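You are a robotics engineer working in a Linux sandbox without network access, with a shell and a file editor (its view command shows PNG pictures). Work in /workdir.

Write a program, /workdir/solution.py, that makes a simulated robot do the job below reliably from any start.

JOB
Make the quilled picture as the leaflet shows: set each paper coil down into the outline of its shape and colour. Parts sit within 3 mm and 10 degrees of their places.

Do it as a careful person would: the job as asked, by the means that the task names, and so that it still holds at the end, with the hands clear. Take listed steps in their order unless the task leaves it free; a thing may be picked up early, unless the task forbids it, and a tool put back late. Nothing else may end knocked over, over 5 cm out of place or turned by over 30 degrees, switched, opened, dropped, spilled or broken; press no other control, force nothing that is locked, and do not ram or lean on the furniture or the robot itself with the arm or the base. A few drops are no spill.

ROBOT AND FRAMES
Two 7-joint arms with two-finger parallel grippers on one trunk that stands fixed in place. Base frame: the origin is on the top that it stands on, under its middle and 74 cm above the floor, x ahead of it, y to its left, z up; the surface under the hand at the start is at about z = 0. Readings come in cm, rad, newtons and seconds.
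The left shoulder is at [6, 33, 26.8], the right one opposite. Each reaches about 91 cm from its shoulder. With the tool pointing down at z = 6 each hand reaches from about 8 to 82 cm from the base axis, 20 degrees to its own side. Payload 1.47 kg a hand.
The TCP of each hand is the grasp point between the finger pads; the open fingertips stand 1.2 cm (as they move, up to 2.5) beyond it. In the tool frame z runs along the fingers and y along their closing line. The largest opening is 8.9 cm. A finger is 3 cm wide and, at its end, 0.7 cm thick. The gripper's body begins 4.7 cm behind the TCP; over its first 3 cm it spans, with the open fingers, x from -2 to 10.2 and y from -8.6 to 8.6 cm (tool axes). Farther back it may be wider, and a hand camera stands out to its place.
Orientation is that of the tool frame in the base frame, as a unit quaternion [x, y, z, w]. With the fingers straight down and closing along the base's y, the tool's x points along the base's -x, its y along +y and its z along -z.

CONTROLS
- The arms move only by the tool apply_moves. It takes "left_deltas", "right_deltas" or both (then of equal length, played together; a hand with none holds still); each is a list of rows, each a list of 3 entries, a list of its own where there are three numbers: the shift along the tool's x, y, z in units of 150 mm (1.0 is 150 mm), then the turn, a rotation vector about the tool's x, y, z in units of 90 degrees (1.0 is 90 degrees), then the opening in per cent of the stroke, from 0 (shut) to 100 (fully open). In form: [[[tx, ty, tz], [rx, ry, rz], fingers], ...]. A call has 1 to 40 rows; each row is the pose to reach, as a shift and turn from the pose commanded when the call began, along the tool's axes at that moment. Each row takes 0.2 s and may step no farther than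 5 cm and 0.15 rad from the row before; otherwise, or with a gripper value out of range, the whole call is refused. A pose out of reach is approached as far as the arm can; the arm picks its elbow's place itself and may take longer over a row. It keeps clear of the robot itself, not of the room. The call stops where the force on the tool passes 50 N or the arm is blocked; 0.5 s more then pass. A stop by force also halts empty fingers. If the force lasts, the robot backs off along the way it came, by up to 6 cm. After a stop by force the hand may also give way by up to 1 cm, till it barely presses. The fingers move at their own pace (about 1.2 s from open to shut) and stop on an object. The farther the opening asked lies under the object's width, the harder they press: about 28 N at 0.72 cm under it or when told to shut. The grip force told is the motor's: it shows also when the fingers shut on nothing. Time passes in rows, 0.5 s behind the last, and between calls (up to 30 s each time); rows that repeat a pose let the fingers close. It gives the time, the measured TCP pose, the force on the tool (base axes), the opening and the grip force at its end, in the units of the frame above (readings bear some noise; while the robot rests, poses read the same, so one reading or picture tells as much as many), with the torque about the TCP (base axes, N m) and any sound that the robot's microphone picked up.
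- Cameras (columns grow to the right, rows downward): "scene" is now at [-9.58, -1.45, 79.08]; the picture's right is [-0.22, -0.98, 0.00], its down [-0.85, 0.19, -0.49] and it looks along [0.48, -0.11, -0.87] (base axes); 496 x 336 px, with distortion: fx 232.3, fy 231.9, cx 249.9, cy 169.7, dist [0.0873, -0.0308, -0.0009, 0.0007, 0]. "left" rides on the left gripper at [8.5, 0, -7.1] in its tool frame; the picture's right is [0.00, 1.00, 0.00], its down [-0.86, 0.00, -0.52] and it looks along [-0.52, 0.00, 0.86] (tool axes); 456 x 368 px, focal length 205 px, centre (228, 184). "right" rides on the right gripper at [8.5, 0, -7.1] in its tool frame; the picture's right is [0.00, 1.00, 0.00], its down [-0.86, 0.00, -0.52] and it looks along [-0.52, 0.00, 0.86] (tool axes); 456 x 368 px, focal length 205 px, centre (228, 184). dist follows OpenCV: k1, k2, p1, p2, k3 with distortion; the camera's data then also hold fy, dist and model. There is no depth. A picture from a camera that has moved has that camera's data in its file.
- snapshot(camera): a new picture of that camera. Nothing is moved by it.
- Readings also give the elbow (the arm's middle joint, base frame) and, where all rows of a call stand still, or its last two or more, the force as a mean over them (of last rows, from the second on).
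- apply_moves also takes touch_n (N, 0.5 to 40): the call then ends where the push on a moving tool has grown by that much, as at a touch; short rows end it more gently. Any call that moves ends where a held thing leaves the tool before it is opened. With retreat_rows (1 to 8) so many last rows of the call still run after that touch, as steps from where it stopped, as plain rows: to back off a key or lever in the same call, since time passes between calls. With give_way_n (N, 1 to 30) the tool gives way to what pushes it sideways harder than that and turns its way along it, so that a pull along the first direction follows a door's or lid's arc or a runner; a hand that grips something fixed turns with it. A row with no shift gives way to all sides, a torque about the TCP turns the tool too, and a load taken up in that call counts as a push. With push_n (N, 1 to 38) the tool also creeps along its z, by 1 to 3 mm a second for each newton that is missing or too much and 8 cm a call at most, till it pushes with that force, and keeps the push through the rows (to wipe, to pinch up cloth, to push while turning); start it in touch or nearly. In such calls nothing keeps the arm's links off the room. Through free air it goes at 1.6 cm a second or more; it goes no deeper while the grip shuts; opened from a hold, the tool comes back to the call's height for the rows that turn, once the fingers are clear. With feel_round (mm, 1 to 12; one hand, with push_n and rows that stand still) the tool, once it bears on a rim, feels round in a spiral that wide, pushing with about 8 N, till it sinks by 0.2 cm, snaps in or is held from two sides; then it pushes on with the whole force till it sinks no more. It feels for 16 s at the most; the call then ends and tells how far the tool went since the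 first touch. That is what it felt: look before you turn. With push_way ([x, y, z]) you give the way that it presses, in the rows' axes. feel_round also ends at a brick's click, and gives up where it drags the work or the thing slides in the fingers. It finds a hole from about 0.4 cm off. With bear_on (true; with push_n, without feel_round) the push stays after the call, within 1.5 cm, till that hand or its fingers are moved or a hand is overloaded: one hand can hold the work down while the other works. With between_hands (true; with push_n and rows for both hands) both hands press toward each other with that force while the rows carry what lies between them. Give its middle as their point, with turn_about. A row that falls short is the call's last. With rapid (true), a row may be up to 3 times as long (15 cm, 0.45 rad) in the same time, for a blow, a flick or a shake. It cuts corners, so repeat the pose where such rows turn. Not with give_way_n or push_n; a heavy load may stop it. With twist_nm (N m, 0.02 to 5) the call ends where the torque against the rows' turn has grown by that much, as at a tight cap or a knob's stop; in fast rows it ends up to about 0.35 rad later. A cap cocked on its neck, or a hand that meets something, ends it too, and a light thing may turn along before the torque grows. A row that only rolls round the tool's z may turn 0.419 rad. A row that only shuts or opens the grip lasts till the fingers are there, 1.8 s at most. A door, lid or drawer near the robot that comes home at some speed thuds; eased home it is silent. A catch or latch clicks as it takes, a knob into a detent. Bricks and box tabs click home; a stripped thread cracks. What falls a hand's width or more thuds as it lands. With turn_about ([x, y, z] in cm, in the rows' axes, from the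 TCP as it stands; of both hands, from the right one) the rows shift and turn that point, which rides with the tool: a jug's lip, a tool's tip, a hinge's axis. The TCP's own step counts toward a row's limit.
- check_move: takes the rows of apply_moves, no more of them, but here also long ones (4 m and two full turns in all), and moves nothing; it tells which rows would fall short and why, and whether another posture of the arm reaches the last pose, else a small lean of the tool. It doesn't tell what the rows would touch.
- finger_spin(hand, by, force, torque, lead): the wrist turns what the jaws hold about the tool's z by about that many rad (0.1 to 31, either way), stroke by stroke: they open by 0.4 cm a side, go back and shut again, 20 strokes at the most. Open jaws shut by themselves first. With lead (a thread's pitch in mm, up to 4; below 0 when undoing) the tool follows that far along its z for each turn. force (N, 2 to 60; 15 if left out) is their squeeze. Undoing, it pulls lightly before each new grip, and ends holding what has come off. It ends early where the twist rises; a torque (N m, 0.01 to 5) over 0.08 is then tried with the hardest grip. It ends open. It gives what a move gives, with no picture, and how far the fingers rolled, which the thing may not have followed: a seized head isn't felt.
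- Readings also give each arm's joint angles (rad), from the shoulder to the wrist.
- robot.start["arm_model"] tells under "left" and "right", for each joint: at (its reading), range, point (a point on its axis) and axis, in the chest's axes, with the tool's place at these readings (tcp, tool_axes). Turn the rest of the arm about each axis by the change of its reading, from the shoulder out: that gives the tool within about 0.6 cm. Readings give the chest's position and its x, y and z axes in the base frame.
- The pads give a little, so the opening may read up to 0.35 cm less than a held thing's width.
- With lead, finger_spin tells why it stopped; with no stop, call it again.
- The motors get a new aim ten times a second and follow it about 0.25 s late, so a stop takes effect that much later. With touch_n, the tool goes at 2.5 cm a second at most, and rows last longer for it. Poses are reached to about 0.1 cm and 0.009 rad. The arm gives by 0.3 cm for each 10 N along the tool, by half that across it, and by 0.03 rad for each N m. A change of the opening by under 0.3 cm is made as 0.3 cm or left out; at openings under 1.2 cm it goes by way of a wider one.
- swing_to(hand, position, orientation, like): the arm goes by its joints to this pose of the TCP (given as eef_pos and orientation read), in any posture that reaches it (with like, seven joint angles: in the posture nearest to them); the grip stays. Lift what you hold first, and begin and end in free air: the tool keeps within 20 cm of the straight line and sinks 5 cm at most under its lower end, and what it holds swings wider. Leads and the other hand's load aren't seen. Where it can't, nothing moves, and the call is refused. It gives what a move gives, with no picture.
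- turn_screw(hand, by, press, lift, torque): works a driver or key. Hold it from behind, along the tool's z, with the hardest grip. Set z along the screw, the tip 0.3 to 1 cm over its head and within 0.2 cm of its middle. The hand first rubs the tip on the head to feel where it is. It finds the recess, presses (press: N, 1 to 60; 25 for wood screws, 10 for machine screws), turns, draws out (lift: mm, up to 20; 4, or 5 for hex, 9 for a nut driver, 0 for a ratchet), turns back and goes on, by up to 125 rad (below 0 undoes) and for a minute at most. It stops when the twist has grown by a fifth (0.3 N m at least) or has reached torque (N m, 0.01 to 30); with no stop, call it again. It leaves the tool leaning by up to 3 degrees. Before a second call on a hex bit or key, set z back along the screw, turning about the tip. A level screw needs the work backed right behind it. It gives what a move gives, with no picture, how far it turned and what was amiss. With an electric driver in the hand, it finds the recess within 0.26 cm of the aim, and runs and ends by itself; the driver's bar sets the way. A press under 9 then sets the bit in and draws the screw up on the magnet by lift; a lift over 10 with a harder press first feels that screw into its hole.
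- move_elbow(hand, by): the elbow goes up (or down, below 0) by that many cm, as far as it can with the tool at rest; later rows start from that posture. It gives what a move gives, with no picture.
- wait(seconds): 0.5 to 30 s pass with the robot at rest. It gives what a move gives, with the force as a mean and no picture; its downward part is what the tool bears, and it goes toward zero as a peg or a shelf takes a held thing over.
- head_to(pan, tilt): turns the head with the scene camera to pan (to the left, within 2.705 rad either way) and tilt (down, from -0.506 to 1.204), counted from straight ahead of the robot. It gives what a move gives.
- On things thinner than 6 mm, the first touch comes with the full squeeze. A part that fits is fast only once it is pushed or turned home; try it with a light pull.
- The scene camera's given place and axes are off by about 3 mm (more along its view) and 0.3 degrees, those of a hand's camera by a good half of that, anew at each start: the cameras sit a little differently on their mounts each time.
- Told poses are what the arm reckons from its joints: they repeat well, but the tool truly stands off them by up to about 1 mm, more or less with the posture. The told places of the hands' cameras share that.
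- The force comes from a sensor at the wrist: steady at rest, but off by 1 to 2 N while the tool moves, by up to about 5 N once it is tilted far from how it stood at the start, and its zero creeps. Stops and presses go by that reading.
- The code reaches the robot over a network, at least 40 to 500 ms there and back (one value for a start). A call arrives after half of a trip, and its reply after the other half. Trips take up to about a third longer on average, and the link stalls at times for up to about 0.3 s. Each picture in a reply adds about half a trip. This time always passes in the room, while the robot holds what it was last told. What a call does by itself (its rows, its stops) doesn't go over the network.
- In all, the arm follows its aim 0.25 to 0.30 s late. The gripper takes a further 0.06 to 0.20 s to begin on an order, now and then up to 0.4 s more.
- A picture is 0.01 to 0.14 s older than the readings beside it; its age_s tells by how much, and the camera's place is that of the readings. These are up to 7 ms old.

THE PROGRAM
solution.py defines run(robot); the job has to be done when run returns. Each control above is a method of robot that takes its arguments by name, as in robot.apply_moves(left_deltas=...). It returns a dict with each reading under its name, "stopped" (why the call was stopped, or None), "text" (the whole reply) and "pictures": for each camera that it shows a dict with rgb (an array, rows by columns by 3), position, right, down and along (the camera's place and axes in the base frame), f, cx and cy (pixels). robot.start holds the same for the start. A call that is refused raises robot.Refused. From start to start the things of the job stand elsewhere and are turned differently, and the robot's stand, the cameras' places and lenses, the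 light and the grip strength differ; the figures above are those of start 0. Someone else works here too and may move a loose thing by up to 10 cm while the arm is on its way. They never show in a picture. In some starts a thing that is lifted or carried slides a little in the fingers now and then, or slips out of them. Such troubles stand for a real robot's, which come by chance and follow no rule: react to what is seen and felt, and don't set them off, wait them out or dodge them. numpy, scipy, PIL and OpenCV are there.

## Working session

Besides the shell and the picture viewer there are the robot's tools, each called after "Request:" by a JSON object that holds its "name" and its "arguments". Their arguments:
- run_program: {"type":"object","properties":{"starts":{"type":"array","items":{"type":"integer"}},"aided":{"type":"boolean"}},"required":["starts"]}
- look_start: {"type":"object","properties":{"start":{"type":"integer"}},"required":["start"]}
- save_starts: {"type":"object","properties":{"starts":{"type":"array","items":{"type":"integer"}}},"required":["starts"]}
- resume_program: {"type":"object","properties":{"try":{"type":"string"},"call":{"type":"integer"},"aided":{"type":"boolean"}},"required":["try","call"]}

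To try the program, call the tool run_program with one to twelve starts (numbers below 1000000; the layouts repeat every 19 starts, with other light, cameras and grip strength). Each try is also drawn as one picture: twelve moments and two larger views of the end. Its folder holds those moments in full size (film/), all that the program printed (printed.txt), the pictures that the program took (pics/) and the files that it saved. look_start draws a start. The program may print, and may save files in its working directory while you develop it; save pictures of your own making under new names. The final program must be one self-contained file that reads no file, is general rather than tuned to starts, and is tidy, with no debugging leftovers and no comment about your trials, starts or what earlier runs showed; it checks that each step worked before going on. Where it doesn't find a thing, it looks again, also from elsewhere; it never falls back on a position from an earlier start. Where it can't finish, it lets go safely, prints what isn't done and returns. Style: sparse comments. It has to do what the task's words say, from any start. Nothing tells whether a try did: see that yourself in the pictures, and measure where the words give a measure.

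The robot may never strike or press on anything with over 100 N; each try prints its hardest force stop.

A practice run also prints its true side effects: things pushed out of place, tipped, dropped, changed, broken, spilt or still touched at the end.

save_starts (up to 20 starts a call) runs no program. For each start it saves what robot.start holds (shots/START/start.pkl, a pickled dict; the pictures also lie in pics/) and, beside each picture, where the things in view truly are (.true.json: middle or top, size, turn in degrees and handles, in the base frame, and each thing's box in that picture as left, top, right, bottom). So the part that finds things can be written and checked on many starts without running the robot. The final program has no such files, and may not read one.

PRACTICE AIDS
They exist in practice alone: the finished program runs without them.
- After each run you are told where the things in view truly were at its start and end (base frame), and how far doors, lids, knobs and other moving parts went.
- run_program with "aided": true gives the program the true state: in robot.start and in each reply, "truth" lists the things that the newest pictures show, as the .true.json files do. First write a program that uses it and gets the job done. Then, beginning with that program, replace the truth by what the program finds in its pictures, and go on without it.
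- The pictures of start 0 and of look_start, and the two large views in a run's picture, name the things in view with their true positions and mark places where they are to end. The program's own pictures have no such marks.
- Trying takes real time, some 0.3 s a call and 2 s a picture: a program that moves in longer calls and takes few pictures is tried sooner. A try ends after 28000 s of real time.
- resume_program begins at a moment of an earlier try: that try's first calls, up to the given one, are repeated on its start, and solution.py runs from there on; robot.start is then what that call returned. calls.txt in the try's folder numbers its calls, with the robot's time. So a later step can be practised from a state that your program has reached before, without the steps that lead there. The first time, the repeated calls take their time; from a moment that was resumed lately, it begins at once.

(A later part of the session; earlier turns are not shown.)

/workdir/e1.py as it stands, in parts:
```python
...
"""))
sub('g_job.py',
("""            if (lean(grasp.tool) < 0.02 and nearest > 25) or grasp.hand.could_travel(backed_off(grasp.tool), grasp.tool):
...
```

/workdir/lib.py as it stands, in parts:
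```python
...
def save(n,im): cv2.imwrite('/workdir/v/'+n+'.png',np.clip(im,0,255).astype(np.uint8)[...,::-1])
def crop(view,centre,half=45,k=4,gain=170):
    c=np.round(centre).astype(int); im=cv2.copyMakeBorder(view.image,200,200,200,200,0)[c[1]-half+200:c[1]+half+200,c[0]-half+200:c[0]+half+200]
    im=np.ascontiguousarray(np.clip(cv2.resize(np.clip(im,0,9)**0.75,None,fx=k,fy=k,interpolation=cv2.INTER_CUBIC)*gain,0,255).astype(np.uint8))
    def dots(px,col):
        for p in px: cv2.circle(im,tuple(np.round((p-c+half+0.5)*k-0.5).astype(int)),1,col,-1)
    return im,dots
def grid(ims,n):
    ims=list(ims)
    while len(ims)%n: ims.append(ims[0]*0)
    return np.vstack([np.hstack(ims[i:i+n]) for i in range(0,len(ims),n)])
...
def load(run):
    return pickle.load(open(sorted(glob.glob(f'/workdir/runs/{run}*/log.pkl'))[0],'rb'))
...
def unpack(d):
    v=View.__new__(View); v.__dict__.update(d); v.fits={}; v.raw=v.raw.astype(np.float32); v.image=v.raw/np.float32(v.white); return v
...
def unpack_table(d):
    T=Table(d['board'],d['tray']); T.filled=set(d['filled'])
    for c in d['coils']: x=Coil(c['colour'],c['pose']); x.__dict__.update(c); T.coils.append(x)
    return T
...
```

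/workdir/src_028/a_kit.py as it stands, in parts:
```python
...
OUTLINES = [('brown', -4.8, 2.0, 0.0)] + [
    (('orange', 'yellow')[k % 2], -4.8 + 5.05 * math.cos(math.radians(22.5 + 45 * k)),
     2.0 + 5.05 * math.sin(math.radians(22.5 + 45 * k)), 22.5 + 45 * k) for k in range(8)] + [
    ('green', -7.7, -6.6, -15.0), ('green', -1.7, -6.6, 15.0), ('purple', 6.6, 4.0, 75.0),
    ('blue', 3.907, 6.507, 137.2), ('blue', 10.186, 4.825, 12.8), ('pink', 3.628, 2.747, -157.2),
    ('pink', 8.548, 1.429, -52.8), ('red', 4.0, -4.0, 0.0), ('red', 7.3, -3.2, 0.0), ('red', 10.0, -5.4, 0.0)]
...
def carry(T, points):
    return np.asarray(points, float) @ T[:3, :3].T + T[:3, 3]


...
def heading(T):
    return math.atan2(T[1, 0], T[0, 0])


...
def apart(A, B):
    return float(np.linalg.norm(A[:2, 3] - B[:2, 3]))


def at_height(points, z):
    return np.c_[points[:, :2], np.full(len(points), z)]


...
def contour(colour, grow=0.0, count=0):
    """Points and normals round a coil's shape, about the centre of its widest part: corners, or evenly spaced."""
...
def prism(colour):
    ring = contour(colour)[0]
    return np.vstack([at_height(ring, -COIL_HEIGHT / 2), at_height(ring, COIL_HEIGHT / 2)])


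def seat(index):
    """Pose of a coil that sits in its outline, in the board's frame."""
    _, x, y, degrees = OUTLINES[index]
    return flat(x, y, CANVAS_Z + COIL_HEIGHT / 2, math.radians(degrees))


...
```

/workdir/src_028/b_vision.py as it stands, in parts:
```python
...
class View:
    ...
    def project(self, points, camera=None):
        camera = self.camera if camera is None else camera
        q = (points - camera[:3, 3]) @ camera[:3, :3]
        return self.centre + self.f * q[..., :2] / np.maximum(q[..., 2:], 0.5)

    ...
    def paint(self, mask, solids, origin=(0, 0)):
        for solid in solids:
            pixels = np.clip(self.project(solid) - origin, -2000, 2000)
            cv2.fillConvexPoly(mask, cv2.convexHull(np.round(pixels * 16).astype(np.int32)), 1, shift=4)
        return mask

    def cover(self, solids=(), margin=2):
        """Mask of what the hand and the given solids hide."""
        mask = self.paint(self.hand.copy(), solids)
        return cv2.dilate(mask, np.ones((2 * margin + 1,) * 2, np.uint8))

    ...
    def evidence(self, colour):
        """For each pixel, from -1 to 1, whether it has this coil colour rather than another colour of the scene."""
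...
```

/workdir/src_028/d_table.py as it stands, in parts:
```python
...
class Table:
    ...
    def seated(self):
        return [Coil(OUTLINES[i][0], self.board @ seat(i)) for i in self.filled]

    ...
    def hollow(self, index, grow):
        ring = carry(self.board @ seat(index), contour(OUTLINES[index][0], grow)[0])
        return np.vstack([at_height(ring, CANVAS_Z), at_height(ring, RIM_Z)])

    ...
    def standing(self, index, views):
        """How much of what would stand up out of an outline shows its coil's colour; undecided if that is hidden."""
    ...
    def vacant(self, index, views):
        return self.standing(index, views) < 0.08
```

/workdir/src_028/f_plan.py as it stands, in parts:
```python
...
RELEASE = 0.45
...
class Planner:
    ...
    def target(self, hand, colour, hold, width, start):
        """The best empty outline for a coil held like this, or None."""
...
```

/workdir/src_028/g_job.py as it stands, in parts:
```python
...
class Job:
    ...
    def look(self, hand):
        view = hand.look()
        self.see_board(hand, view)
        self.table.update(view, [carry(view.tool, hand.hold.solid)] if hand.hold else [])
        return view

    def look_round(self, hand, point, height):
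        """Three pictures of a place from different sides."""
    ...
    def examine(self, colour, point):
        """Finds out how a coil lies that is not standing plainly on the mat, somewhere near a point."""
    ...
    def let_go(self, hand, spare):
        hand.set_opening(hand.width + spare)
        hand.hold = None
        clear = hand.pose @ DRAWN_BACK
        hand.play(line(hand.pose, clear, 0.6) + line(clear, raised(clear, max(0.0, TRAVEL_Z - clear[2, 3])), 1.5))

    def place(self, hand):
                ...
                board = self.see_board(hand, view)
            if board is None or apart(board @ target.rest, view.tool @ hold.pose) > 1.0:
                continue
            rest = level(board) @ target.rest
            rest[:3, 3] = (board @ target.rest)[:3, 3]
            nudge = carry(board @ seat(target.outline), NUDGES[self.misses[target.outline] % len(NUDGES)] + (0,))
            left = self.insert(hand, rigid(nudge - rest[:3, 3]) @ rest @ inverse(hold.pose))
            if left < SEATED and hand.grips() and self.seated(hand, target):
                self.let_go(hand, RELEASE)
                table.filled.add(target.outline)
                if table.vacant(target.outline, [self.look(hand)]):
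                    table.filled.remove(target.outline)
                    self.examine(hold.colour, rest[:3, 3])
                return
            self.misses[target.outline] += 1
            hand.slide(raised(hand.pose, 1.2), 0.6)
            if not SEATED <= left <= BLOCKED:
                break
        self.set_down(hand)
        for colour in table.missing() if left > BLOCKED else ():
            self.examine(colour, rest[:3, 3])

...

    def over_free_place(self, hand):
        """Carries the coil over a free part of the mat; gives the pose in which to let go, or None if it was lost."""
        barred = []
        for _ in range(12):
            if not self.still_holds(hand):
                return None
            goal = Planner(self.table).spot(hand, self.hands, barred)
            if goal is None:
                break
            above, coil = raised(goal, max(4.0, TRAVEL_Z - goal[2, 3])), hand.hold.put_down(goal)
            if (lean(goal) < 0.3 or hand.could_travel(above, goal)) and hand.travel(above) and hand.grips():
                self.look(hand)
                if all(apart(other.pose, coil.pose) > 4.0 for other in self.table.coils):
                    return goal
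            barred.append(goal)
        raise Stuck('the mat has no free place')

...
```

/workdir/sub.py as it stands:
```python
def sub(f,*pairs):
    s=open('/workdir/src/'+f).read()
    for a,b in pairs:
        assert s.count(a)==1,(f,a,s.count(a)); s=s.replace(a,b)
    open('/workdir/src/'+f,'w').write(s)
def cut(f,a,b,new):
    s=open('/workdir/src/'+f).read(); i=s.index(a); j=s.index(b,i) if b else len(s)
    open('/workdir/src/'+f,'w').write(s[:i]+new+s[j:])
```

```bash
cd /workdir; cat > t88.py <<'E'
from lib import *
D=pickle.load(open('vac0.pkl','rb'))+pickle.load(open('vac1.pkl','rb'))
def st(T,index,views,er):
    colour, rest = OUTLINES[index][0], T.board @ seat(index)
    others = [coil.solid for coil in T.seated() + T.coils if apart(coil.pose, rest) > 0.1]
    shown=[]
    for view in views:
        m=view.paint(np.zeros_like(view.hand), [carry(rest, prism(colour))])
        if er: m=cv2.erode(m,np.ones((3,3),np.uint8))
        shown.append(view.evidence(colour)[m>view.cover(others + [T.hollow(index, 0.0)], 1)])
    shown=np.concatenate(shown); return len(shown),(shown>0.2).mean() if len(shown) else 0
rows={}
for d in D:
    if d['views'] is None: continue
    T=unpack_table(d['table']); V=[unpack(v) for v in d['views']]
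    for i in ([d['index']] if d['n']==1 else T.filled):
        rows.setdefault((d['n'],OUTLINES[i][0]),[]).append(st(T,i,V,0)+st(T,i,V,1))
for k,r in sorted(rows.items()):
    r=np.array(r); o=np.argsort(r[:,1])[:3]; print(k,len(r),'n',np.percentile(r[:,0],[0,50]),np.percentile(r[:,2],[0,50]),'worst',r[o].round(2).tolist())
E
python3 t88.py
```

```text
(1, 'blue') 24 n [135. 152.] [79. 98.] worst [[141.0, 0.37, 86.0, 0.59], [158.0, 0.46, 99.0, 0.68], [150.0, 0.51, 97.0, 0.77]]
(1, 'brown') 12 n [233. 255.] [169.  187.5] worst [[246.0, 0.47, 180.0, 0.62], [263.0, 0.51, 195.0, 0.68], [252.0, 0.52, 185.0, 0.71]]
(1, 'green') 25 n [176. 193.] [101. 118.] worst [[180.0, 0.02, 104.0, 0.04], [179.0, 0.35, 106.0, 0.54], [179.0, 0.39, 104.0, 0.61]]
(1, 'orange') 48 n [133. 214.] [ 57. 155.] worst [[159.0, 0.21, 81.0, 0.42], [141.0, 0.26, 66.0, 0.55], [142.0, 0.27, 68.0, 0.56]]
(1, 'pink') 24 n [ 93. 179.] [ 55. 130.] worst [[162.0, 0.34, 114.0, 0.46], [179.0, 0.46, 128.0, 0.64], [184.0, 0.59, 133.0, 0.82]]
(1, 'purple') 12 n [124. 138.] [71.  83.5] worst [[124.0, 0.35, 71.0, 0.61], [128.0, 0.39, 76.0, 0.66], [131.0, 0.4, 75.0, 0.71]]
(1, 'red') 36 n [169. 186.] [120.  135.5] worst [[186.0, 0.45, 136.0, 0.62], [178.0, 0.47, 127.0, 0.65], [195.0, 0.48, 141.0, 0.66]]
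(1, 'yellow') 48 n [130.  208.5] [ 59.  149.5] worst [[148.0, 0.22, 76.0, 0.42], [151.0, 0.22, 79.0, 0.42], [142.0, 0.27, 72.0, 0.51]]
(3, 'blue') 24 n [255. 369.] [166. 234.] worst [[305.0, 0.59, 200.0, 0.86], [385.0, 0.59, 239.0, 0.85], [412.0, 0.63, 258.0, 0.93]]
(3, 'brown') 12 n [264. 284.] [147. 163.] worst [[271.0, 0.52, 150.0, 0.83], [286.0, 0.55, 168.0, 0.83], [280.0, 0.6, 159.0, 0.9]]
(3, 'green') 24 n [351.  576.5] [222. 364.] worst [[436.0, 0.6, 283.0, 0.82], [629.0, 0.6, 389.0, 0.9], [702.0, 0.6, 469.0, 0.79]]
(3, 'orange') 48 n [359. 488.] [159. 309.] worst [[442.0, 0.49, 259.0, 0.73], [447.0, 0.53, 264.0, 0.84], [407.0, 0.53, 187.0, 0.76]]
(3, 'pink') 24 n [143.  199.5] [ 81. 118.] worst [[190.0, 0.71, 115.0, 0.96], [204.0, 0.73, 123.0, 0.93], [176.0, 0.74, 103.0, 0.99]]
(3, 'purple') 12 n [195. 232.] [103. 144.] worst [[195.0, 0.44, 103.0, 0.8], [220.0, 0.51, 123.0, 0.87], [232.0, 0.56, 134.0, 0.88]]
(3, 'red') 36 n [249.  334.5] [139.  222.5] worst [[300.0, 0.39, 183.0, 0.63], [249.0, 0.48, 156.0, 0.76], [328.0, 0.51, 216.0, 0.76]]
(3, 'yellow') 48 n [366. 494.] [192.  294.5] worst [[482.0, 0.35, 278.0, 0.59], [461.0, 0.37, 271.0, 0.61], [494.0, 0.38, 291.0, 0.63]]
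```

```bash
cd /workdir; cat > t89.py <<'E'
from lib import *
D=pickle.load(open('vac0.pkl','rb'))+pickle.load(open('vac1.pkl','rb'))
ims=[]
for d in D:
    if d['n']==1 and d['index'] in (9,10) and d['run'][-2:] in ('49','48','47'):
        T=unpack_table(d['table']); v=unpack(d['views'][0]); rest=T.board@seat(d['index'])
        im,dots=crop(v,v.project(rest[:3,3]),40,5,260)
        dots(v.project(carry(rest,at_height(contour('green',0,40)[0],0.8))),(255,255,255))
        dots(v.project(carry(rest,at_height(contour('green',0,40)[0],-0.2))),(255,0,0))
        ims.append(im); print(d['run'],d['index'],T.standing(d['index'],[v]),T.board[:2,3],math.degrees(heading(T.board)))
save('a',grid(ims,4))
E
python3 t89.py
```

```text
028_start48 9 0.5054347826086957 [ 29.75  -11.705] -90.37656660179898
028_start48 10 0.5806451612903226 [ 29.767 -11.717] -90.38014948425224
028_start47 9 0.6310160427807486 [34.486  5.957] -88.672045980732
028_start47 10 0.5916230366492147 [34.451  5.963] -88.82469711114666
028_start49 9 0.022222222222222223 [34.707 -7.238] -91.00867651823155
028_start49 9 0.3463687150837989 [34.686 -7.232] -90.93946568006147
028_start49 10 0.3854748603351955 [34.676 -7.251] -91.08946917399133
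```

View /workdir/v/a.png

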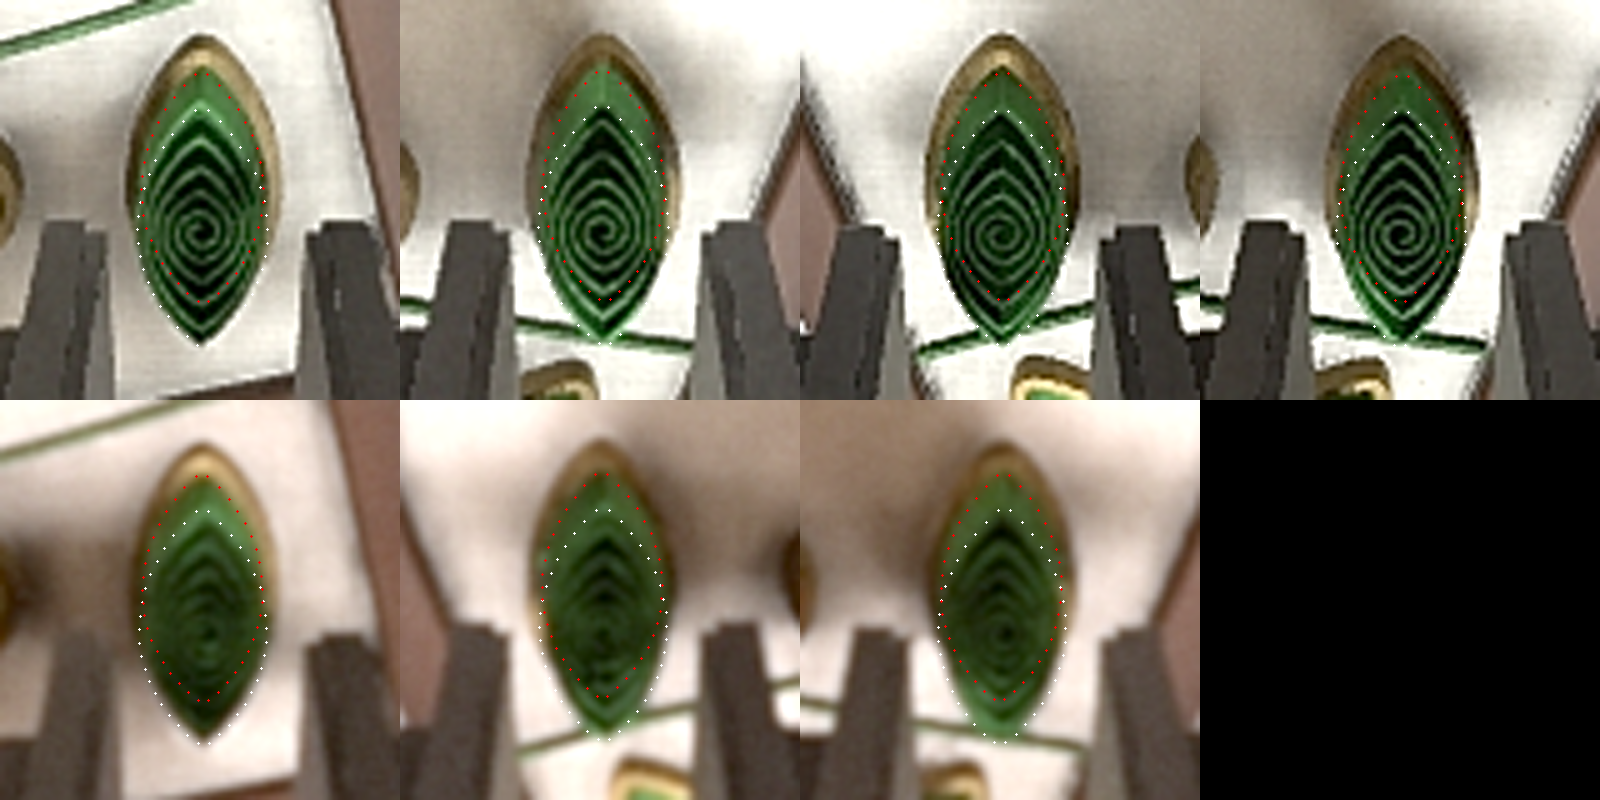

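```bash
cd /workdir; rm vac0.pkl vac1.pkl; cat > e2.py <<'E'
from sub import *
sub('g_job.py',
("""                self.let_go(hand, RELEASE)
                table.filled.add(target.outline)
                if table.vacant(target.outline, [self.look(hand)]):
                    table.filled.remove(target.outline)
                    self.examine(hold.colour, rest[:3, 3])
                return
""","""                self.leave_in(hand, target.outline)
                return
"""),
("""    def over_free_place(self, hand):
""","""    def leave_in(self, hand, outline):
        \"\"\"Lets go of a seated coil and makes sure that it has stayed behind.\"\"\"
        table = self.table
        point = (table.board @ seat(outline))[:3, 3]
        self.let_go(hand, RELEASE)
        table.filled.add(outline)
        if table.vacant(outline, [self.look(hand)]) and table.vacant(outline, self.look_round(hand, point, 9.5)):
            table.filled.remove(outline)
            self.examine(OUTLINES[outline][0], point)

    def over_free_place(self, hand):
"""))
E
python3 e2.py; cp -r src src_029; python3 build.py devlog.py dev_tail.py; df -h /workdir | tail -1; du -sh runs
```

```text
1988 lines
/dev/vda        252G   16G   67G  19% /
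12G	runs
```

Request:
{"name": "run_program", "arguments": {"starts": [50,51,52,53,54,55,56,57,58,59,60,61], "aided": true}}

```text
start 50: the program ran to its end; ended at 761 s after 491 calls; force stops 0; side effects: none; picture: runs/029_start50/film.png
truly, at the start (base frame, cm): framed quilling board middle [30.7, 9.2, 1.6], turned -177.0 degrees; brown round coil middle [34.0, 41.1, 1.3], turned -94.0 degrees; orange petal coil middle [26.7, -26.7, 1.3], turned 113.0 degrees; yellow petal coil middle [39.7, 25.2, 1.3], turned -118.0 degrees; orange petal coil middle [40.8, 33.8, 1.3], turned 107.0 degrees; yellow petal coil middle [27.1, 26.7, 1.3], turned -96.0 degrees; orange petal coil middle [33.5, -19.5, 1.3], turned 89.0 degrees; yellow petal coil middle [33.5, -26.7, 1.3], turned -82.0 degrees; orange petal coil middle [40.3, -6.5, 1.3], turned 90.0 degrees; yellow petal coil middle [26.8, -12.3, 1.3], turned -88.0 degrees; green leaf coil middle [32.7, 24.0, 1.3], turned -161.0 degrees; green leaf coil middle [20.4, 34.0, 1.3], turned -71.0 degrees; purple oval coil middle [40.3, -19.6, 1.3], turned 68.0 degrees; blue wing coil middle [16.6, -29.9, 1.3], turned -93.0 degrees; blue wing coil middle [36.1, -13.3, 1.3], turned -15.0 degrees; pink wing coil middle [34.0, 33.9, 1.3], turned -104.0 degrees
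truly, at the end (base frame, cm): framed quilling board middle [30.7, 9.2, 1.6], turned -177.0 degrees; brown round coil middle [35.6, 7.4, 2.9], turned -110.0 degrees; orange petal coil middle [37.3, 3.9, 2.9], turned -64.0 degrees; yellow petal coil middle [31.8, 8.8, 2.9], turned 161.0 degrees; orange petal coil middle [39.1, 9.2, 2.9], turned 25.0 degrees; yellow petal coil middle [36.9, 11.2, 2.9], turned 71.0 degrees; orange petal coil middle [32.0, 5.8, 2.9], turned -153.0 degrees; yellow petal coil middle [39.3, 6.1, 2.9], turned -19.0 degrees; orange petal coil middle [33.8, 11.0, 2.9], turned 116.0 degrees; yellow petal coil middle [34.2, 3.7, 2.9], turned -109.0 degrees; green leaf coil middle [32.0, 15.9, 2.9], turned -162.0 degrees; green leaf coil middle [38.0, 16.2, 2.9], turned 168.0 degrees; purple oval coil middle [24.3, 4.9, 2.9], turned 78.0 degrees; blue wing coil middle [21.3, 3.9, 2.9], turned -164.0 degrees; blue wing coil middle [26.7, 2.9, 2.9], turned -39.0 degrees; pink wing coil middle [26.8, 6.0, 2.9], turned 26.0 degrees
[81 137s] STOP apply_moves stopped in row 17 (right hand): the held thing left the tool; the commanded pose is now the measured one
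All coils sit in their outlines.
{'EXAMINE': 1, 'LOST': 1, 'MISS': 2, 'SLID': 1, 'set_down': 9, '] swing': 2} sim 761s cpu 51s calls 492

start 51: the program ran to its end; ended at 575 s after 412 calls; force stops 0; side effects: none; picture: runs/029_start51/film.png
truly, at the start (base frame, cm): framed quilling board middle [34.7, -6.7, 1.6], turned 5.0 degrees; brown round coil middle [38.0, 29.8, 1.3], turned -93.0 degrees; orange petal coil middle [31.8, -38.1, 1.3], turned 114.0 degrees; yellow petal coil middle [37.8, 10.3, 1.3], turned 13.0 degrees; orange petal coil middle [44.9, 22.6, 1.3], turned 108.0 degrees; yellow petal coil middle [31.6, 16.6, 1.3], turned 133.0 degrees; orange petal coil middle [38.5, -30.8, 1.3], turned 90.0 degrees; yellow petal coil middle [38.6, -38.0, 1.3], turned -81.0 degrees; orange petal coil middle [45.4, -22.6, 1.3], turned 65.0 degrees; yellow petal coil middle [31.7, -23.7, 1.3], turned -87.0 degrees; green leaf coil middle [39.9, 16.2, 1.3], turned 80.0 degrees; green leaf coil middle [24.5, 22.5, 1.3], turned -71.0 degrees; purple oval coil middle [45.3, -30.8, 1.3], turned 69.0 degrees; blue wing coil middle [38.5, -23.6, 1.3], turned 109.0 degrees; pink wing coil middle [38.1, 22.6, 1.3], turned -103.0 degrees; pink wing coil middle [31.7, -30.9, 1.3], turned 110.0 degrees
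truly, at the end (base frame, cm): framed quilling board middle [34.7, -6.7, 1.6], turned 5.0 degrees; brown round coil middle [29.8, -5.1, 2.9], turned -168.0 degrees; orange petal coil middle [26.2, -7.0, 2.9], turned -152.0 degrees; yellow petal coil middle [28.6, -8.9, 2.9], turned -107.0 degrees; orange petal coil middle [33.3, -3.3, 2.9], turned 28.0 degrees; yellow petal coil middle [25.9, -4.0, 2.9], turned 163.0 degrees; orange petal coil middle [31.7, -8.7, 2.9], turned -62.0 degrees; yellow petal coil middle [31.0, -1.4, 2.9], turned 73.0 degrees; orange petal coil middle [27.9, -1.6, 2.9], turned 118.0 degrees; yellow petal coil middle [33.6, -6.3, 2.9], turned -14.0 degrees; green leaf coil middle [33.7, -13.3, 2.9], turned 20.0 degrees; green leaf coil middle [27.7, -14.0, 2.9], turned -10.0 degrees; purple oval coil middle [41.0, -2.1, 2.9], turned 80.0 degrees; blue wing coil middle [43.9, -1.0, 2.9], turned 18.0 degrees; blue wing coil middle [38.5, -0.2, 2.9], turned 143.0 degrees; pink wing coil middle [42.9, -4.1, 2.9], turned -48.0 degrees
All coils sit in their outlines.
{'EXAMINE': 1, 'NO GRASP': 2, 'set_down': 3, '] swing': 2} sim 575s cpu 53s calls 413

start 52: the program ran to its end; ended at 640 s after 436 calls; force stops 0; side effects: none; picture: runs/029_start52/film.png
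truly, at the start (base frame, cm): framed quilling board middle [34.6, -7.3, 1.6], turned -91.0 degrees; brown round coil middle [38.4, 26.6, 1.3], turned -94.0 degrees; orange petal coil middle [30.8, -41.1, 1.3], turned 113.0 degrees; yellow petal coil middle [45.0, 12.1, 1.3], turned -71.0 degrees; orange petal coil middle [45.1, 19.3, 1.3], turned 107.0 degrees; yellow petal coil middle [31.4, 12.3, 1.3], turned -96.0 degrees; orange petal coil middle [37.7, -34.0, 1.3], turned 89.0 degrees; yellow petal coil middle [37.6, -41.2, 1.3], turned -82.0 degrees; orange petal coil middle [48.3, -2.8, 1.3], turned -82.0 degrees; yellow petal coil middle [31.0, -26.7, 1.3], turned -88.0 degrees; green leaf coil middle [39.5, 9.7, 1.3], turned -71.0 degrees; green leaf coil middle [24.7, 19.6, 1.3], turned -72.0 degrees; purple oval coil middle [44.5, -34.1, 1.3], turned 68.0 degrees; blue wing coil middle [25.5, -29.6, 1.3], turned -113.0 degrees; blue wing coil middle [36.8, -23.7, 1.3], turned -150.0 degrees; pink wing coil middle [38.3, 19.4, 1.3], turned -104.0 degrees
truly, at the end (base frame, cm): framed quilling board middle [34.6, -7.3, 1.6], turned -91.0 degrees; brown round coil middle [36.7, -2.4, 2.9], turned -125.0 degrees; orange petal coil middle [35.2, 1.3, 2.9], turned 112.0 degrees; yellow petal coil middle [33.0, -1.0, 2.9], turned 157.0 degrees; orange petal coil middle [40.4, -1.0, 2.9], turned 23.0 degrees; yellow petal coil middle [35.2, -6.2, 2.9], turned -114.0 degrees; orange petal coil middle [33.0, -4.0, 2.9], turned -158.0 degrees; yellow petal coil middle [40.3, -4.0, 2.9], turned -23.0 degrees; orange petal coil middle [38.2, -6.3, 2.9], turned -68.0 degrees; yellow petal coil middle [38.2, 1.2, 2.9], turned 67.0 degrees; green leaf coil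 middle [28.0, -5.5, 2.9], turned -75.0 degrees; green leaf coil middle [28.1, 0.5, 2.9], turned -106.0 degrees; purple oval coil middle [38.5, -13.9, 2.9], turned 164.0 degrees; blue wing coil middle [40.7, -11.7, 2.9], turned 46.0 degrees; blue wing coil middle [39.3, -16.9, 2.9], turned -78.0 degrees; pink wing coil middle [36.3, -15.6, 2.9], turned -143.0 degrees
All coils sit in their outlines.
{'FAILED': 1, 'EXAMINE': 2, 'MISS': 2, 'SLID': 1, 'set_down': 5, '] swing': 1} sim 640s cpu 40s calls 437

start 53: the program ran to its end; ended at 716 s after 470 calls; force stops 0; side effects: none; picture: runs/029_start53/film.png
truly, at the start (base frame, cm): framed quilling board middle [34.5, -4.0, 1.6], turned -90.0 degrees; brown round coil middle [37.9, 29.9, 1.3], turned -93.0 degrees; orange petal coil middle [31.1, -37.9, 1.3], turned 114.0 degrees; yellow petal coil middle [45.8, 17.0, 1.3], turned 3.0 degrees; orange petal coil middle [44.7, 22.7, 1.3], turned 107.0 degrees; yellow petal coil middle [30.5, 16.5, 1.3], turned -63.0 degrees; orange petal coil middle [37.9, -30.7, 1.3], turned 90.0 degrees; yellow petal coil middle [37.9, -37.9, 1.3], turned -81.0 degrees; orange petal coil middle [47.9, -18.3, 1.3], turned -94.0 degrees; yellow petal coil middle [32.6, -21.5, 1.3], turned 166.0 degrees; green leaf coil middle [36.6, 16.5, 1.3], turned -33.0 degrees; green leaf coil middle [24.3, 22.7, 1.3], turned -71.0 degrees; purple oval coil middle [44.7, -30.7, 1.3], turned 68.0 degrees; blue wing coil middle [22.6, -39.8, 1.3], turned 98.0 degrees; blue wing coil middle [41.0, -25.0, 1.3], turned -116.0 degrees; pink wing coil middle [37.9, 22.7, 1.3], turned -104.0 degrees
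truly, at the end (base frame, cm): framed quilling board middle [34.5, -4.0, 1.6], turned -90.0 degrees; brown round coil middle [36.5, 0.8, 2.9], turned -123.0 degrees; orange petal coil middle [34.9, 4.5, 2.9], turned 112.0 degrees; yellow petal coil middle [38.0, 4.5, 2.9], turned 68.0 degrees; orange petal coil middle [40.1, 2.3, 2.9], turned 22.0 degrees; yellow petal coil middle [35.0, -2.8, 2.9], turned -113.0 degrees; orange petal coil middle [32.9, -0.8, 2.9], turned -158.0 degrees; yellow petal coil middle [40.2, -0.7, 2.9], turned -22.0 degrees; orange petal coil middle [38.0, -2.9, 2.9], turned -67.0 degrees; yellow petal coil middle [32.9, 2.4, 2.9], turned 157.0 degrees; green leaf coil middle [27.9, -2.3, 2.9], turned -75.0 degrees; green leaf coil middle [27.9, 3.7, 2.9], turned -105.0 degrees; purple oval coil middle [38.5, -10.5, 2.9], turned 165.0 degrees; blue wing coil middle [40.6, -8.3, 2.9], turned 47.0 degrees; blue wing coil middle [39.2, -13.6, 2.9], turned -77.0 degrees; pink wing coil middle [36.3, -12.3, 2.9], turned -143.0 degrees
All coils sit in their outlines.
{'SEARCH': 1, 'EXAMINE': 1, 'MISS': 1, 'NOT SEATED': 2, 'SLID': 2, 'set_down': 7, '] swing': 3} sim 716s cpu 38s calls 471

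start 54: the program ran to its end; ended at 741 s after 482 calls; force stops 0; side effects: none; picture: runs/029_start54/film.png
truly, at the start (base frame, cm): framed quilling board middle [29.5, -4.0, 1.6], turned -90.0 degrees; brown round coil middle [32.9, 29.9, 1.3], turned -93.0 degrees; orange petal coil middle [26.1, -37.9, 1.3], turned 114.0 degrees; yellow petal coil middle [39.7, 15.5, 1.3], turned -70.0 degrees; orange petal coil middle [39.7, 22.7, 1.3], turned 107.0 degrees; yellow petal coil middle [26.3, 17.9, 1.3], turned -81.0 degrees; orange petal coil middle [32.9, -30.7, 1.3], turned 90.0 degrees; yellow petal coil middle [32.9, -37.9, 1.3], turned -81.0 degrees; orange petal coil middle [43.5, -5.8, 1.3], turned 93.0 degrees; yellow petal coil middle [25.7, -21.5, 1.3], turned -1.0 degrees; green leaf coil middle [31.5, 14.8, 1.3], turned 144.0 degrees; green leaf coil middle [19.3, 22.7, 1.3], turned -71.0 degrees; purple oval coil middle [39.7, -30.7, 1.3], turned 68.0 degrees; blue wing coil middle [21.8, -26.0, 1.3], turned 114.0 degrees; blue wing coil middle [32.9, -23.5, 1.3], turned 109.0 degrees; pink wing coil middle [32.9, 22.7, 1.3], turned -104.0 degrees
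truly, at the end (base frame, cm): framed quilling board middle [29.5, -4.0, 1.6], turned -90.0 degrees; brown round coil middle [31.5, 0.8, 2.9], turned -103.0 degrees; orange petal coil middle [33.1, -2.9, 2.9], turned -68.0 degrees; yellow petal coil middle [30.0, -3.0, 2.9], turned -113.0 degrees; orange petal coil middle [35.2, 2.4, 2.9], turned 23.0 degrees; yellow petal coil middle [27.9, 2.4, 2.9], turned 157.0 degrees; orange petal coil middle [27.8, -0.7, 2.9], turned -157.0 degrees; yellow petal coil middle [35.2, -0.8, 2.9], turned -23.0 degrees; orange petal coil middle [29.9, 4.5, 2.9], turned 113.0 degrees; yellow petal coil middle [33.0, 4.5, 2.9], turned 68.0 degrees; green leaf coil middle [23.0, -2.3, 2.9], turned 105.0 degrees; green leaf coil middle [22.9, 3.7, 2.9], turned -105.0 degrees; purple oval coil middle [33.5, -10.6, 2.9], turned 165.0 degrees; blue wing coil middle [34.2, -13.5, 2.9], turned -76.0 degrees; blue wing coil middle [35.6, -8.3, 2.9], turned 48.0 degrees; pink wing coil middle [31.2, -12.3, 2.9], turned -143.0 degrees
All coils sit in their outlines.
{'EXAMINE': 2, 'MISS': 1, 'SLID': 2, 'set_down': 9} sim 741s cpu 48s calls 483

start 55: the program ran to its end; ended at 531 s after 384 calls; force stops 0; side effects: none; picture: runs/029_start55/film.png
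truly, at the start (base frame, cm): framed quilling board middle [34.4, -14.5, 1.6], turned -89.0 degrees; brown round coil middle [37.5, 19.5, 1.3], turned -93.0 degrees; orange petal coil middle [31.4, -48.4, 1.3], turned 114.0 degrees; yellow petal coil middle [47.2, 5.1, 1.3], turned 78.0 degrees; orange petal coil middle [44.3, 12.3, 1.3], turned 108.0 degrees; yellow petal coil middle [33.5, 4.9, 1.3], turned 176.0 degrees; orange petal coil middle [38.1, -41.1, 1.3], turned 90.0 degrees; yellow petal coil middle [38.2, -48.3, 1.3], turned -81.0 degrees; orange petal coil middle [46.2, -30.5, 1.3], turned -5.0 degrees; yellow petal coil middle [31.2, -34.0, 1.3], turned -87.0 degrees; green leaf coil middle [38.4, 3.3, 1.3], turned 78.0 degrees; green leaf coil middle [23.9, 12.1, 1.3], turned -70.0 degrees; purple oval coil middle [44.9, -41.1, 1.3], turned 69.0 degrees; blue wing coil middle [25.9, -46.5, 1.3], turned -153.0 degrees; blue wing coil middle [36.2, -35.2, 1.3], turned -140.0 degrees; pink wing coil middle [37.5, 12.3, 1.3], turned -103.0 degrees
truly, at the end (base frame, cm): framed quilling board middle [34.4, -14.5, 1.6], turned -89.0 degrees; brown round coil middle [36.4, -9.7, 2.9], turned 178.0 degrees; orange petal coil middle [38.0, -13.3, 2.9], turned -67.0 degrees; yellow petal coil middle [34.9, -13.4, 2.9], turned -109.0 degrees; orange petal coil middle [34.8, -6.0, 2.9], turned 113.0 degrees; yellow petal coil middle [32.7, -8.2, 2.9], turned 158.0 degrees; orange petal coil middle [32.7, -11.2, 2.9], turned -157.0 degrees; yellow petal coil middle [37.9, -6.0, 2.9], turned 69.0 degrees; orange petal coil middle [40.1, -8.1, 2.9], turned 23.0 degrees; yellow petal coil middle [40.0, -11.1, 2.9], turned -23.0 degrees; green leaf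 coil middle [27.8, -6.9, 2.9], turned 76.0 degrees; green leaf coil middle [27.9, -12.9, 2.9], turned -75.0 degrees; purple oval coil middle [38.5, -21.0, 2.9], turned 166.0 degrees; blue wing coil middle [40.6, -18.7, 2.9], turned 48.0 degrees; blue wing coil middle [39.3, -24.1, 2.9], turned -76.0 degrees; pink wing coil middle [36.3, -22.8, 2.9], turned -143.0 degrees
All coils sit in their outlines.
{'MISS': 2, 'NOT SEATED': 1, 'SLID': 1, 'set_down': 3} sim 531s cpu 29s calls 385

start 56: the program ran to its end; ended at 616 s after 382 calls; force stops 0; side effects: none; picture: runs/029_start56/film.png
truly, at the start (base frame, cm): framed quilling board middle [34.5, -14.6, 1.6], turned -90.0 degrees; brown round coil middle [37.8, 19.3, 1.3], turned -93.0 degrees; orange petal coil middle [31.3, -48.6, 1.3], turned 114.0 degrees; yellow petal coil middle [44.6, 4.9, 1.3], turned -70.0 degrees; orange petal coil middle [44.6, 12.1, 1.3], turned 107.0 degrees; yellow petal coil middle [31.0, 4.8, 1.3], turned -95.0 degrees; orange petal coil middle [38.0, -41.3, 1.3], turned 90.0 degrees; yellow petal coil middle [38.1, -48.5, 1.3], turned -81.0 degrees; orange petal coil middle [43.4, -34.6, 1.3], turned 128.0 degrees; yellow petal coil middle [31.2, -34.2, 1.3], turned -87.0 degrees; green leaf coil middle [39.4, 4.4, 1.3], turned -52.0 degrees; green leaf coil middle [24.2, 12.0, 1.3], turned -71.0 degrees; purple oval coil middle [44.8, -41.3, 1.3], turned 68.0 degrees; blue wing coil middle [21.3, -43.6, 1.3], turned 121.0 degrees; blue wing coil middle [38.0, -34.1, 1.3], turned 109.0 degrees; pink wing coil middle [37.8, 12.1, 1.3], turned -103.0 degrees
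truly, at the end (base frame, cm): framed quilling board middle [34.5, -14.6, 1.6], turned -90.0 degrees; brown round coil middle [36.5, -9.8, 2.9], turned -123.0 degrees; orange petal coil middle [38.1, -13.5, 2.9], turned -67.0 degrees; yellow petal coil middle [32.7, -8.3, 2.9], turned 158.0 degrees; orange petal coil middle [40.2, -8.3, 2.9], turned 23.0 degrees; yellow petal coil middle [38.1, -6.2, 2.9], turned 68.0 degrees; orange petal coil middle [35.0, -6.1, 2.9], turned 113.0 degrees; yellow petal coil middle [40.2, -11.3, 2.9], turned -22.0 degrees; orange petal coil middle [32.8, -11.3, 2.9], turned -158.0 degrees; yellow petal coil middle [35.0, -13.6, 2.9], turned -112.0 degrees; green leaf coil middle [27.9, -7.0, 2.9], turned -105.0 degrees; green leaf coil middle [28.0, -13.0, 2.9], turned -74.0 degrees; purple oval coil middle [38.6, -21.2, 2.9], turned 166.0 degrees; blue wing coil middle [40.6, -19.0, 2.9], turned 47.0 degrees; blue wing coil middle [39.3, -24.2, 2.9], turned -77.0 degrees; pink wing coil middle [36.3, -23.0, 2.9], turned -143.0 degrees
All coils sit in their outlines.
{'MISS': 1, 'NOT SEATED': 1, 'SLID': 2, 'set_down': 3, '] swing': 1} sim 615s cpu 29s calls 383

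start 57: the program ran to its end; ended at 510 s after 392 calls; force stops 0; side effects: none; picture: runs/029_start57/film.png
truly, at the start (base frame, cm): framed quilling board middle [34.5, -6.1, 1.6], turned -92.0 degrees; brown round coil middle [38.9, 27.7, 1.3], turned -95.0 degrees; orange petal coil middle [30.1, -39.9, 1.3], turned 112.0 degrees; yellow petal coil middle [42.7, 12.4, 1.3], turned 93.0 degrees; orange petal coil middle [45.5, 20.3, 1.3], turned 106.0 degrees; yellow petal coil middle [31.7, 13.5, 1.3], turned -97.0 degrees; orange petal coil middle [37.1, -32.9, 1.3], turned 88.0 degrees; yellow petal coil middle [36.9, -40.1, 1.3], turned -83.0 degrees; orange petal coil middle [48.3, -9.8, 1.3], turned -118.0 degrees; yellow petal coil middle [46.8, -23.5, 1.3], turned 6.0 degrees; green leaf coil middle [38.4, 13.3, 1.3], turned 77.0 degrees; green leaf coil middle [25.1, 20.9, 1.3], turned -73.0 degrees; purple oval coil middle [43.9, -33.1, 1.3], turned 67.0 degrees; blue wing coil middle [34.8, -23.5, 1.3], turned -176.0 degrees; pink wing coil middle [38.7, 20.5, 1.3], turned -105.0 degrees; pink wing coil middle [30.3, -32.7, 1.3], turned 108.0 degrees
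truly, at the end (base frame, cm): framed quilling board middle [34.5, -6.1, 1.6], turned -92.0 degrees; brown round coil middle [36.6, -1.3, 2.9], turned -126.0 degrees; orange petal coil middle [35.2, 2.4, 2.9], turned 111.0 degrees; yellow petal coil middle [38.2, 2.3, 2.9], turned 64.0 degrees; orange petal coil middle [40.3, 0.1, 2.9], turned 21.0 degrees; yellow petal coil middle [35.0, -5.0, 2.9], turned -114.0 degrees; orange petal coil middle [32.9, -2.7, 2.9], turned -159.0 degrees; yellow petal coil middle [40.2, -2.9, 2.9], turned -24.0 degrees; orange petal coil middle [38.0, -5.1, 2.9], turned -69.0 degrees; yellow petal coil middle [33.0, 0.3, 2.9], turned 157.0 degrees; green leaf coil middle [28.1, 1.8, 2.9], turned 73.0 degrees; green leaf coil middle [27.9, -4.1, 2.9], turned -76.0 degrees; purple oval coil middle [38.3, -12.7, 2.9], turned 163.0 degrees; blue wing coil middle [40.5, -10.6, 2.9], turned 44.0 degrees; blue wing coil middle [39.0, -15.8, 2.9], turned -79.0 degrees; pink wing coil middle [36.0, -14.5, 2.9], turned -144.0 degrees
All coils sit in their outlines.
{'set_down': 3, '] swing': 5} sim 510s cpu 32s calls 393

start 58: the program ran to its end; ended at 686 s after 480 calls; force stops 0; side effects: none; picture: runs/029_start58/film.png
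truly, at the start (base frame, cm): framed quilling board middle [35.4, 7.0, 1.6], turned -90.0 degrees; brown round coil middle [39.1, 40.9, 1.3], turned -94.0 degrees; orange petal coil middle [31.7, -26.9, 1.3], turned 113.0 degrees; yellow petal coil middle [49.4, 20.1, 1.3], turned 114.0 degrees; orange petal coil middle [45.8, 33.6, 1.3], turned 107.0 degrees; yellow petal coil middle [32.1, 26.5, 1.3], turned -96.0 degrees; orange petal coil middle [38.5, -19.7, 1.3], turned 89.0 degrees; yellow petal coil middle [38.5, -26.9, 1.3], turned -82.0 degrees; orange petal coil middle [45.4, -12.6, 1.3], turned 68.0 degrees; yellow petal coil middle [31.8, -12.5, 1.3], turned -88.0 degrees; green leaf coil middle [38.9, 26.5, 1.3], turned 78.0 degrees; green leaf coil middle [25.4, 33.8, 1.3], turned -72.0 degrees; purple oval coil middle [45.3, -19.8, 1.3], turned 68.0 degrees; blue wing coil middle [13.4, -23.6, 0.8], turned 24.0 degrees; blue wing coil middle [37.2, -14.4, 1.3], turned -60.0 degrees; pink wing coil middle [39.0, 33.7, 1.3], turned -104.0 degrees
truly, at the end (base frame, cm): framed quilling board middle [35.4, 7.0, 1.6], turned -90.0 degrees; brown round coil middle [37.4, 11.9, 2.9], turned -104.0 degrees; orange petal coil middle [33.7, 10.3, 2.9], turned -158.0 degrees; yellow petal coil middle [33.7, 13.4, 2.9], turned 157.0 degrees; orange petal coil middle [41.1, 13.4, 2.9], turned 22.0 degrees; yellow petal coil middle [35.8, 8.1, 2.9], turned -113.0 degrees; orange petal coil middle [38.9, 8.1, 2.9], turned -67.0 degrees; yellow petal coil middle [39.0, 15.5, 2.9], turned 67.0 degrees; orange petal coil middle [35.9, 15.5, 2.9], turned 112.0 degrees; yellow petal coil middle [41.1, 10.3, 2.9], turned -23.0 degrees; green leaf coil middle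 [28.9, 14.8, 2.9], turned 75.0 degrees; green leaf coil middle [28.8, 8.7, 2.9], turned 104.0 degrees; purple oval coil middle [39.3, 0.4, 2.9], turned 164.0 degrees; blue wing coil middle [41.5, 2.7, 2.9], turned 46.0 degrees; blue wing coil middle [40.0, -2.6, 2.9], turned -78.0 degrees; pink wing coil middle [37.1, -1.3, 2.9], turned -144.0 degrees
[120 182s] STOP apply_moves stopped in row 6 (right hand): the held thing left the tool; the commanded pose is now the measured one
All coils sit in their outlines.
{'EXAMINE': 1, 'LOST': 1, 'MISS': 3, 'SHORT': 1, 'SLID': 4, 'set_down': 9, '] swing': 3} sim 686s cpu 42s calls 481

start 59: the program ran to its end; ended at 801 s after 483 calls; force stops 0; side effects: none; picture: runs/029_start59/film.png
truly, at the start (base frame, cm): framed quilling board middle [30.1, -4.7, 1.6], turned -91.0 degrees; brown round coil middle [33.8, 29.2, 1.3], turned -94.0 degrees; yellow petal coil middle [40.5, 14.7, 1.3], turned -71.0 degrees; orange petal coil middle [40.5, 21.9, 1.3], turned 107.0 degrees; yellow petal coil middle [26.9, 14.9, 1.3], turned -96.0 degrees; orange petal coil middle [33.2, -31.4, 1.3], turned 89.0 degrees; yellow petal coil middle [33.1, -38.6, 1.3], turned -82.0 degrees; orange petal coil middle [43.6, -24.5, 1.3], turned 118.0 degrees; yellow petal coil middle [26.4, -24.1, 1.3], turned -88.0 degrees; green leaf coil middle [33.7, 14.8, 1.3], turned 78.0 degrees; green leaf coil middle [20.1, 22.1, 1.3], turned -72.0 degrees; purple oval coil middle [40.0, -31.5, 1.3], turned 68.0 degrees; blue wing coil middle [20.0, -26.9, 1.3], turned -170.0 degrees; blue wing coil middle [33.2, -24.2, 1.3], turned 108.0 degrees; pink wing coil middle [33.7, 22.0, 1.3], turned -104.0 degrees; red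 berry coil middle [26.9, 22.1, 1.3], turned 65.0 degrees
truly, at the end (base frame, cm): framed quilling board middle [30.1, -4.7, 1.6], turned -91.0 degrees; brown round coil middle [32.1, 0.1, 2.9], turned -124.0 degrees; orange petal coil middle [33.6, -3.6, 2.9], turned -68.0 degrees; yellow petal coil middle [33.7, 3.7, 2.9], turned 67.0 degrees; orange petal coil middle [35.8, 1.5, 2.9], turned 22.0 degrees; yellow petal coil middle [28.4, 1.6, 2.9], turned 157.0 degrees; orange petal coil middle [28.4, -1.4, 2.9], turned -159.0 degrees; yellow petal coil middle [30.6, -3.6, 2.9], turned -113.0 degrees; orange petal coil middle [30.6, 3.9, 2.9], turned 112.0 degrees; yellow petal coil middle [35.8, -1.4, 2.9], turned -23.0 degrees; green leaf coil middle [23.5, -3.0, 2.9], turned -76.0 degrees; green leaf coil middle [23.6, 3.1, 2.9], turned -105.0 degrees; purple oval coil middle [34.0, -11.3, 2.9], turned 165.0 degrees; blue wing coil middle [34.7, -14.3, 2.9], turned -77.0 degrees; blue wing coil middle [36.1, -9.0, 2.9], turned 47.0 degrees; pink wing coil middle [31.8, -13.0, 2.9], turned -143.0 degrees
All coils sit in their outlines.
{'MISS': 1, 'NOT SEATED': 2, 'SLID': 4, 'set_down': 9, '] swing': 2} sim 801s cpu 39s calls 484

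start 60: the program ran to its end; ended at 678 s after 452 calls; force stops 0; side effects: none; picture: runs/029_start60/film.png
truly, at the start (base frame, cm): framed quilling board middle [34.5, 6.0, 1.6], turned -90.0 degrees; brown round coil middle [37.9, 39.9, 1.3], turned -93.0 degrees; orange petal coil middle [31.1, -27.9, 1.3], turned 114.0 degrees; yellow petal coil middle [42.0, 24.8, 1.3], turned 141.0 degrees; orange petal coil middle [44.7, 32.7, 1.3], turned 107.0 degrees; yellow petal coil middle [31.1, 25.5, 1.3], turned -95.0 degrees; orange petal coil middle [37.9, -20.7, 1.3], turned 90.0 degrees; yellow petal coil middle [37.9, -27.9, 1.3], turned -81.0 degrees; orange petal coil middle [47.2, -11.4, 1.3], turned 38.0 degrees; yellow petal coil middle [32.7, -13.7, 1.3], turned -79.0 degrees; green leaf coil middle [35.9, 26.8, 1.3], turned 98.0 degrees; green leaf coil middle [24.3, 32.7, 1.3], turned -71.0 degrees; purple oval coil middle [44.7, -20.7, 1.3], turned 68.0 degrees; blue wing coil middle [22.0, -17.0, 1.3], turned -23.0 degrees; blue wing coil middle [37.9, -13.5, 1.3], turned 109.0 degrees; pink wing coil middle [37.9, 32.7, 1.3], turned -104.0 degrees
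truly, at the end (base frame, cm): framed quilling board middle [34.5, 6.0, 1.6], turned -90.0 degrees; brown round coil middle [36.5, 10.8, 2.9], turned -103.0 degrees; orange petal coil middle [32.8, 9.3, 2.9], turned -157.0 degrees; yellow petal coil middle [32.7, 12.3, 2.9], turned 158.0 degrees; orange petal coil middle [40.2, 12.3, 2.9], turned 22.0 degrees; yellow petal coil middle [35.0, 7.1, 2.9], turned -112.0 degrees; orange petal coil middle [35.0, 14.6, 2.9], turned 112.0 degrees; yellow petal coil middle [38.0, 14.5, 2.9], turned 68.0 degrees; orange petal coil middle [38.0, 7.2, 2.9], turned -67.0 degrees; yellow petal coil middle [40.1, 9.3, 2.9], turned -22.0 degrees; green leaf coil middle [27.8, 13.7, 2.9], turned 75.0 degrees; green leaf coil middle [27.9, 7.7, 2.9], turned -75.0 degrees; purple oval coil middle [38.5, -0.6, 2.9], turned 165.0 degrees; blue wing coil middle [39.1, -3.6, 2.9], turned -77.0 degrees; blue wing coil middle [40.6, 1.7, 2.9], turned 48.0 degrees; pink wing coil middle [36.3, -2.3, 2.9], turned -143.0 degrees
All coils sit in their outlines.
{'EXAMINE': 1, 'NOT SEATED': 1, 'SLID': 3, 'set_down': 8, '] swing': 2} sim 678s cpu 40s calls 453

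start 61: the program ran to its end; ended at 604 s after 437 calls; force stops 0; side effects: none; picture: runs/029_start61/film.png
truly, at the start (base frame, cm): framed quilling board middle [29.9, 5.7, 1.6], turned -91.0 degrees; brown round coil middle [33.9, 39.5, 1.3], turned -94.0 degrees; orange petal coil middle [26.0, -28.2, 1.3], turned 113.0 degrees; yellow petal coil middle [38.8, 24.3, 1.3], turned -116.0 degrees; orange petal coil middle [40.6, 32.2, 1.3], turned 106.0 degrees; yellow petal coil middle [28.0, 26.7, 1.3], turned 43.0 degrees; orange petal coil middle [32.9, -21.1, 1.3], turned 89.0 degrees; yellow petal coil middle [32.8, -28.3, 1.3], turned -82.0 degrees; orange petal coil middle [26.7, -15.5, 1.3], turned 125.0 degrees; yellow petal coil middle [43.8, 6.3, 1.3], turned 101.0 degrees; green leaf coil middle [43.8, 13.8, 1.3], turned 102.0 degrees; green leaf coil middle [20.2, 32.5, 1.3], turned -72.0 degrees; purple oval coil middle [39.7, -21.2, 1.3], turned 67.0 degrees; blue wing coil middle [18.0, -26.2, 1.3], turned 66.0 degrees; blue wing coil middle [33.4, -15.6, 1.3], turned -62.0 degrees; pink wing coil middle [33.8, 32.3, 1.3], turned -105.0 degrees
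truly, at the end (base frame, cm): framed quilling board middle [29.9, 5.7, 1.6], turned -91.0 degrees; brown round coil middle [32.1, 10.4, 2.9], turned 155.0 degrees; orange petal coil middle [33.5, 6.7, 2.9], turned -68.0 degrees; yellow petal coil middle [30.4, 6.7, 2.9], turned -113.0 degrees; orange petal coil middle [35.8, 11.9, 2.9], turned 21.0 degrees; yellow petal coil middle [33.6, 14.1, 2.9], turned 67.0 degrees; orange petal coil middle [30.5, 14.1, 2.9], turned 112.0 degrees; yellow petal coil middle [35.6, 8.8, 2.9], turned -24.0 degrees; orange petal coil middle [28.3, 9.0, 2.9], turned -158.0 degrees; yellow petal coil middle [28.3, 12.0, 2.9], turned 157.0 degrees; green leaf coil middle [23.5, 13.5, 2.9], turned 74.0 degrees; green leaf coil middle [23.4, 7.5, 2.9], turned -76.0 degrees; purple oval coil middle [33.8, -1.1, 2.9], turned 164.0 degrees; blue wing coil middle [35.9, 1.2, 2.9], turned 47.0 degrees; blue wing coil middle [34.5, -4.0, 2.9], turned -78.0 degrees; pink wing coil middle [31.5, -2.6, 2.9], turned -143.0 degrees
All coils sit in their outlines.
{'MISS': 1, 'set_down': 6, '] swing': 4} sim 604s cpu 41s calls 438
```

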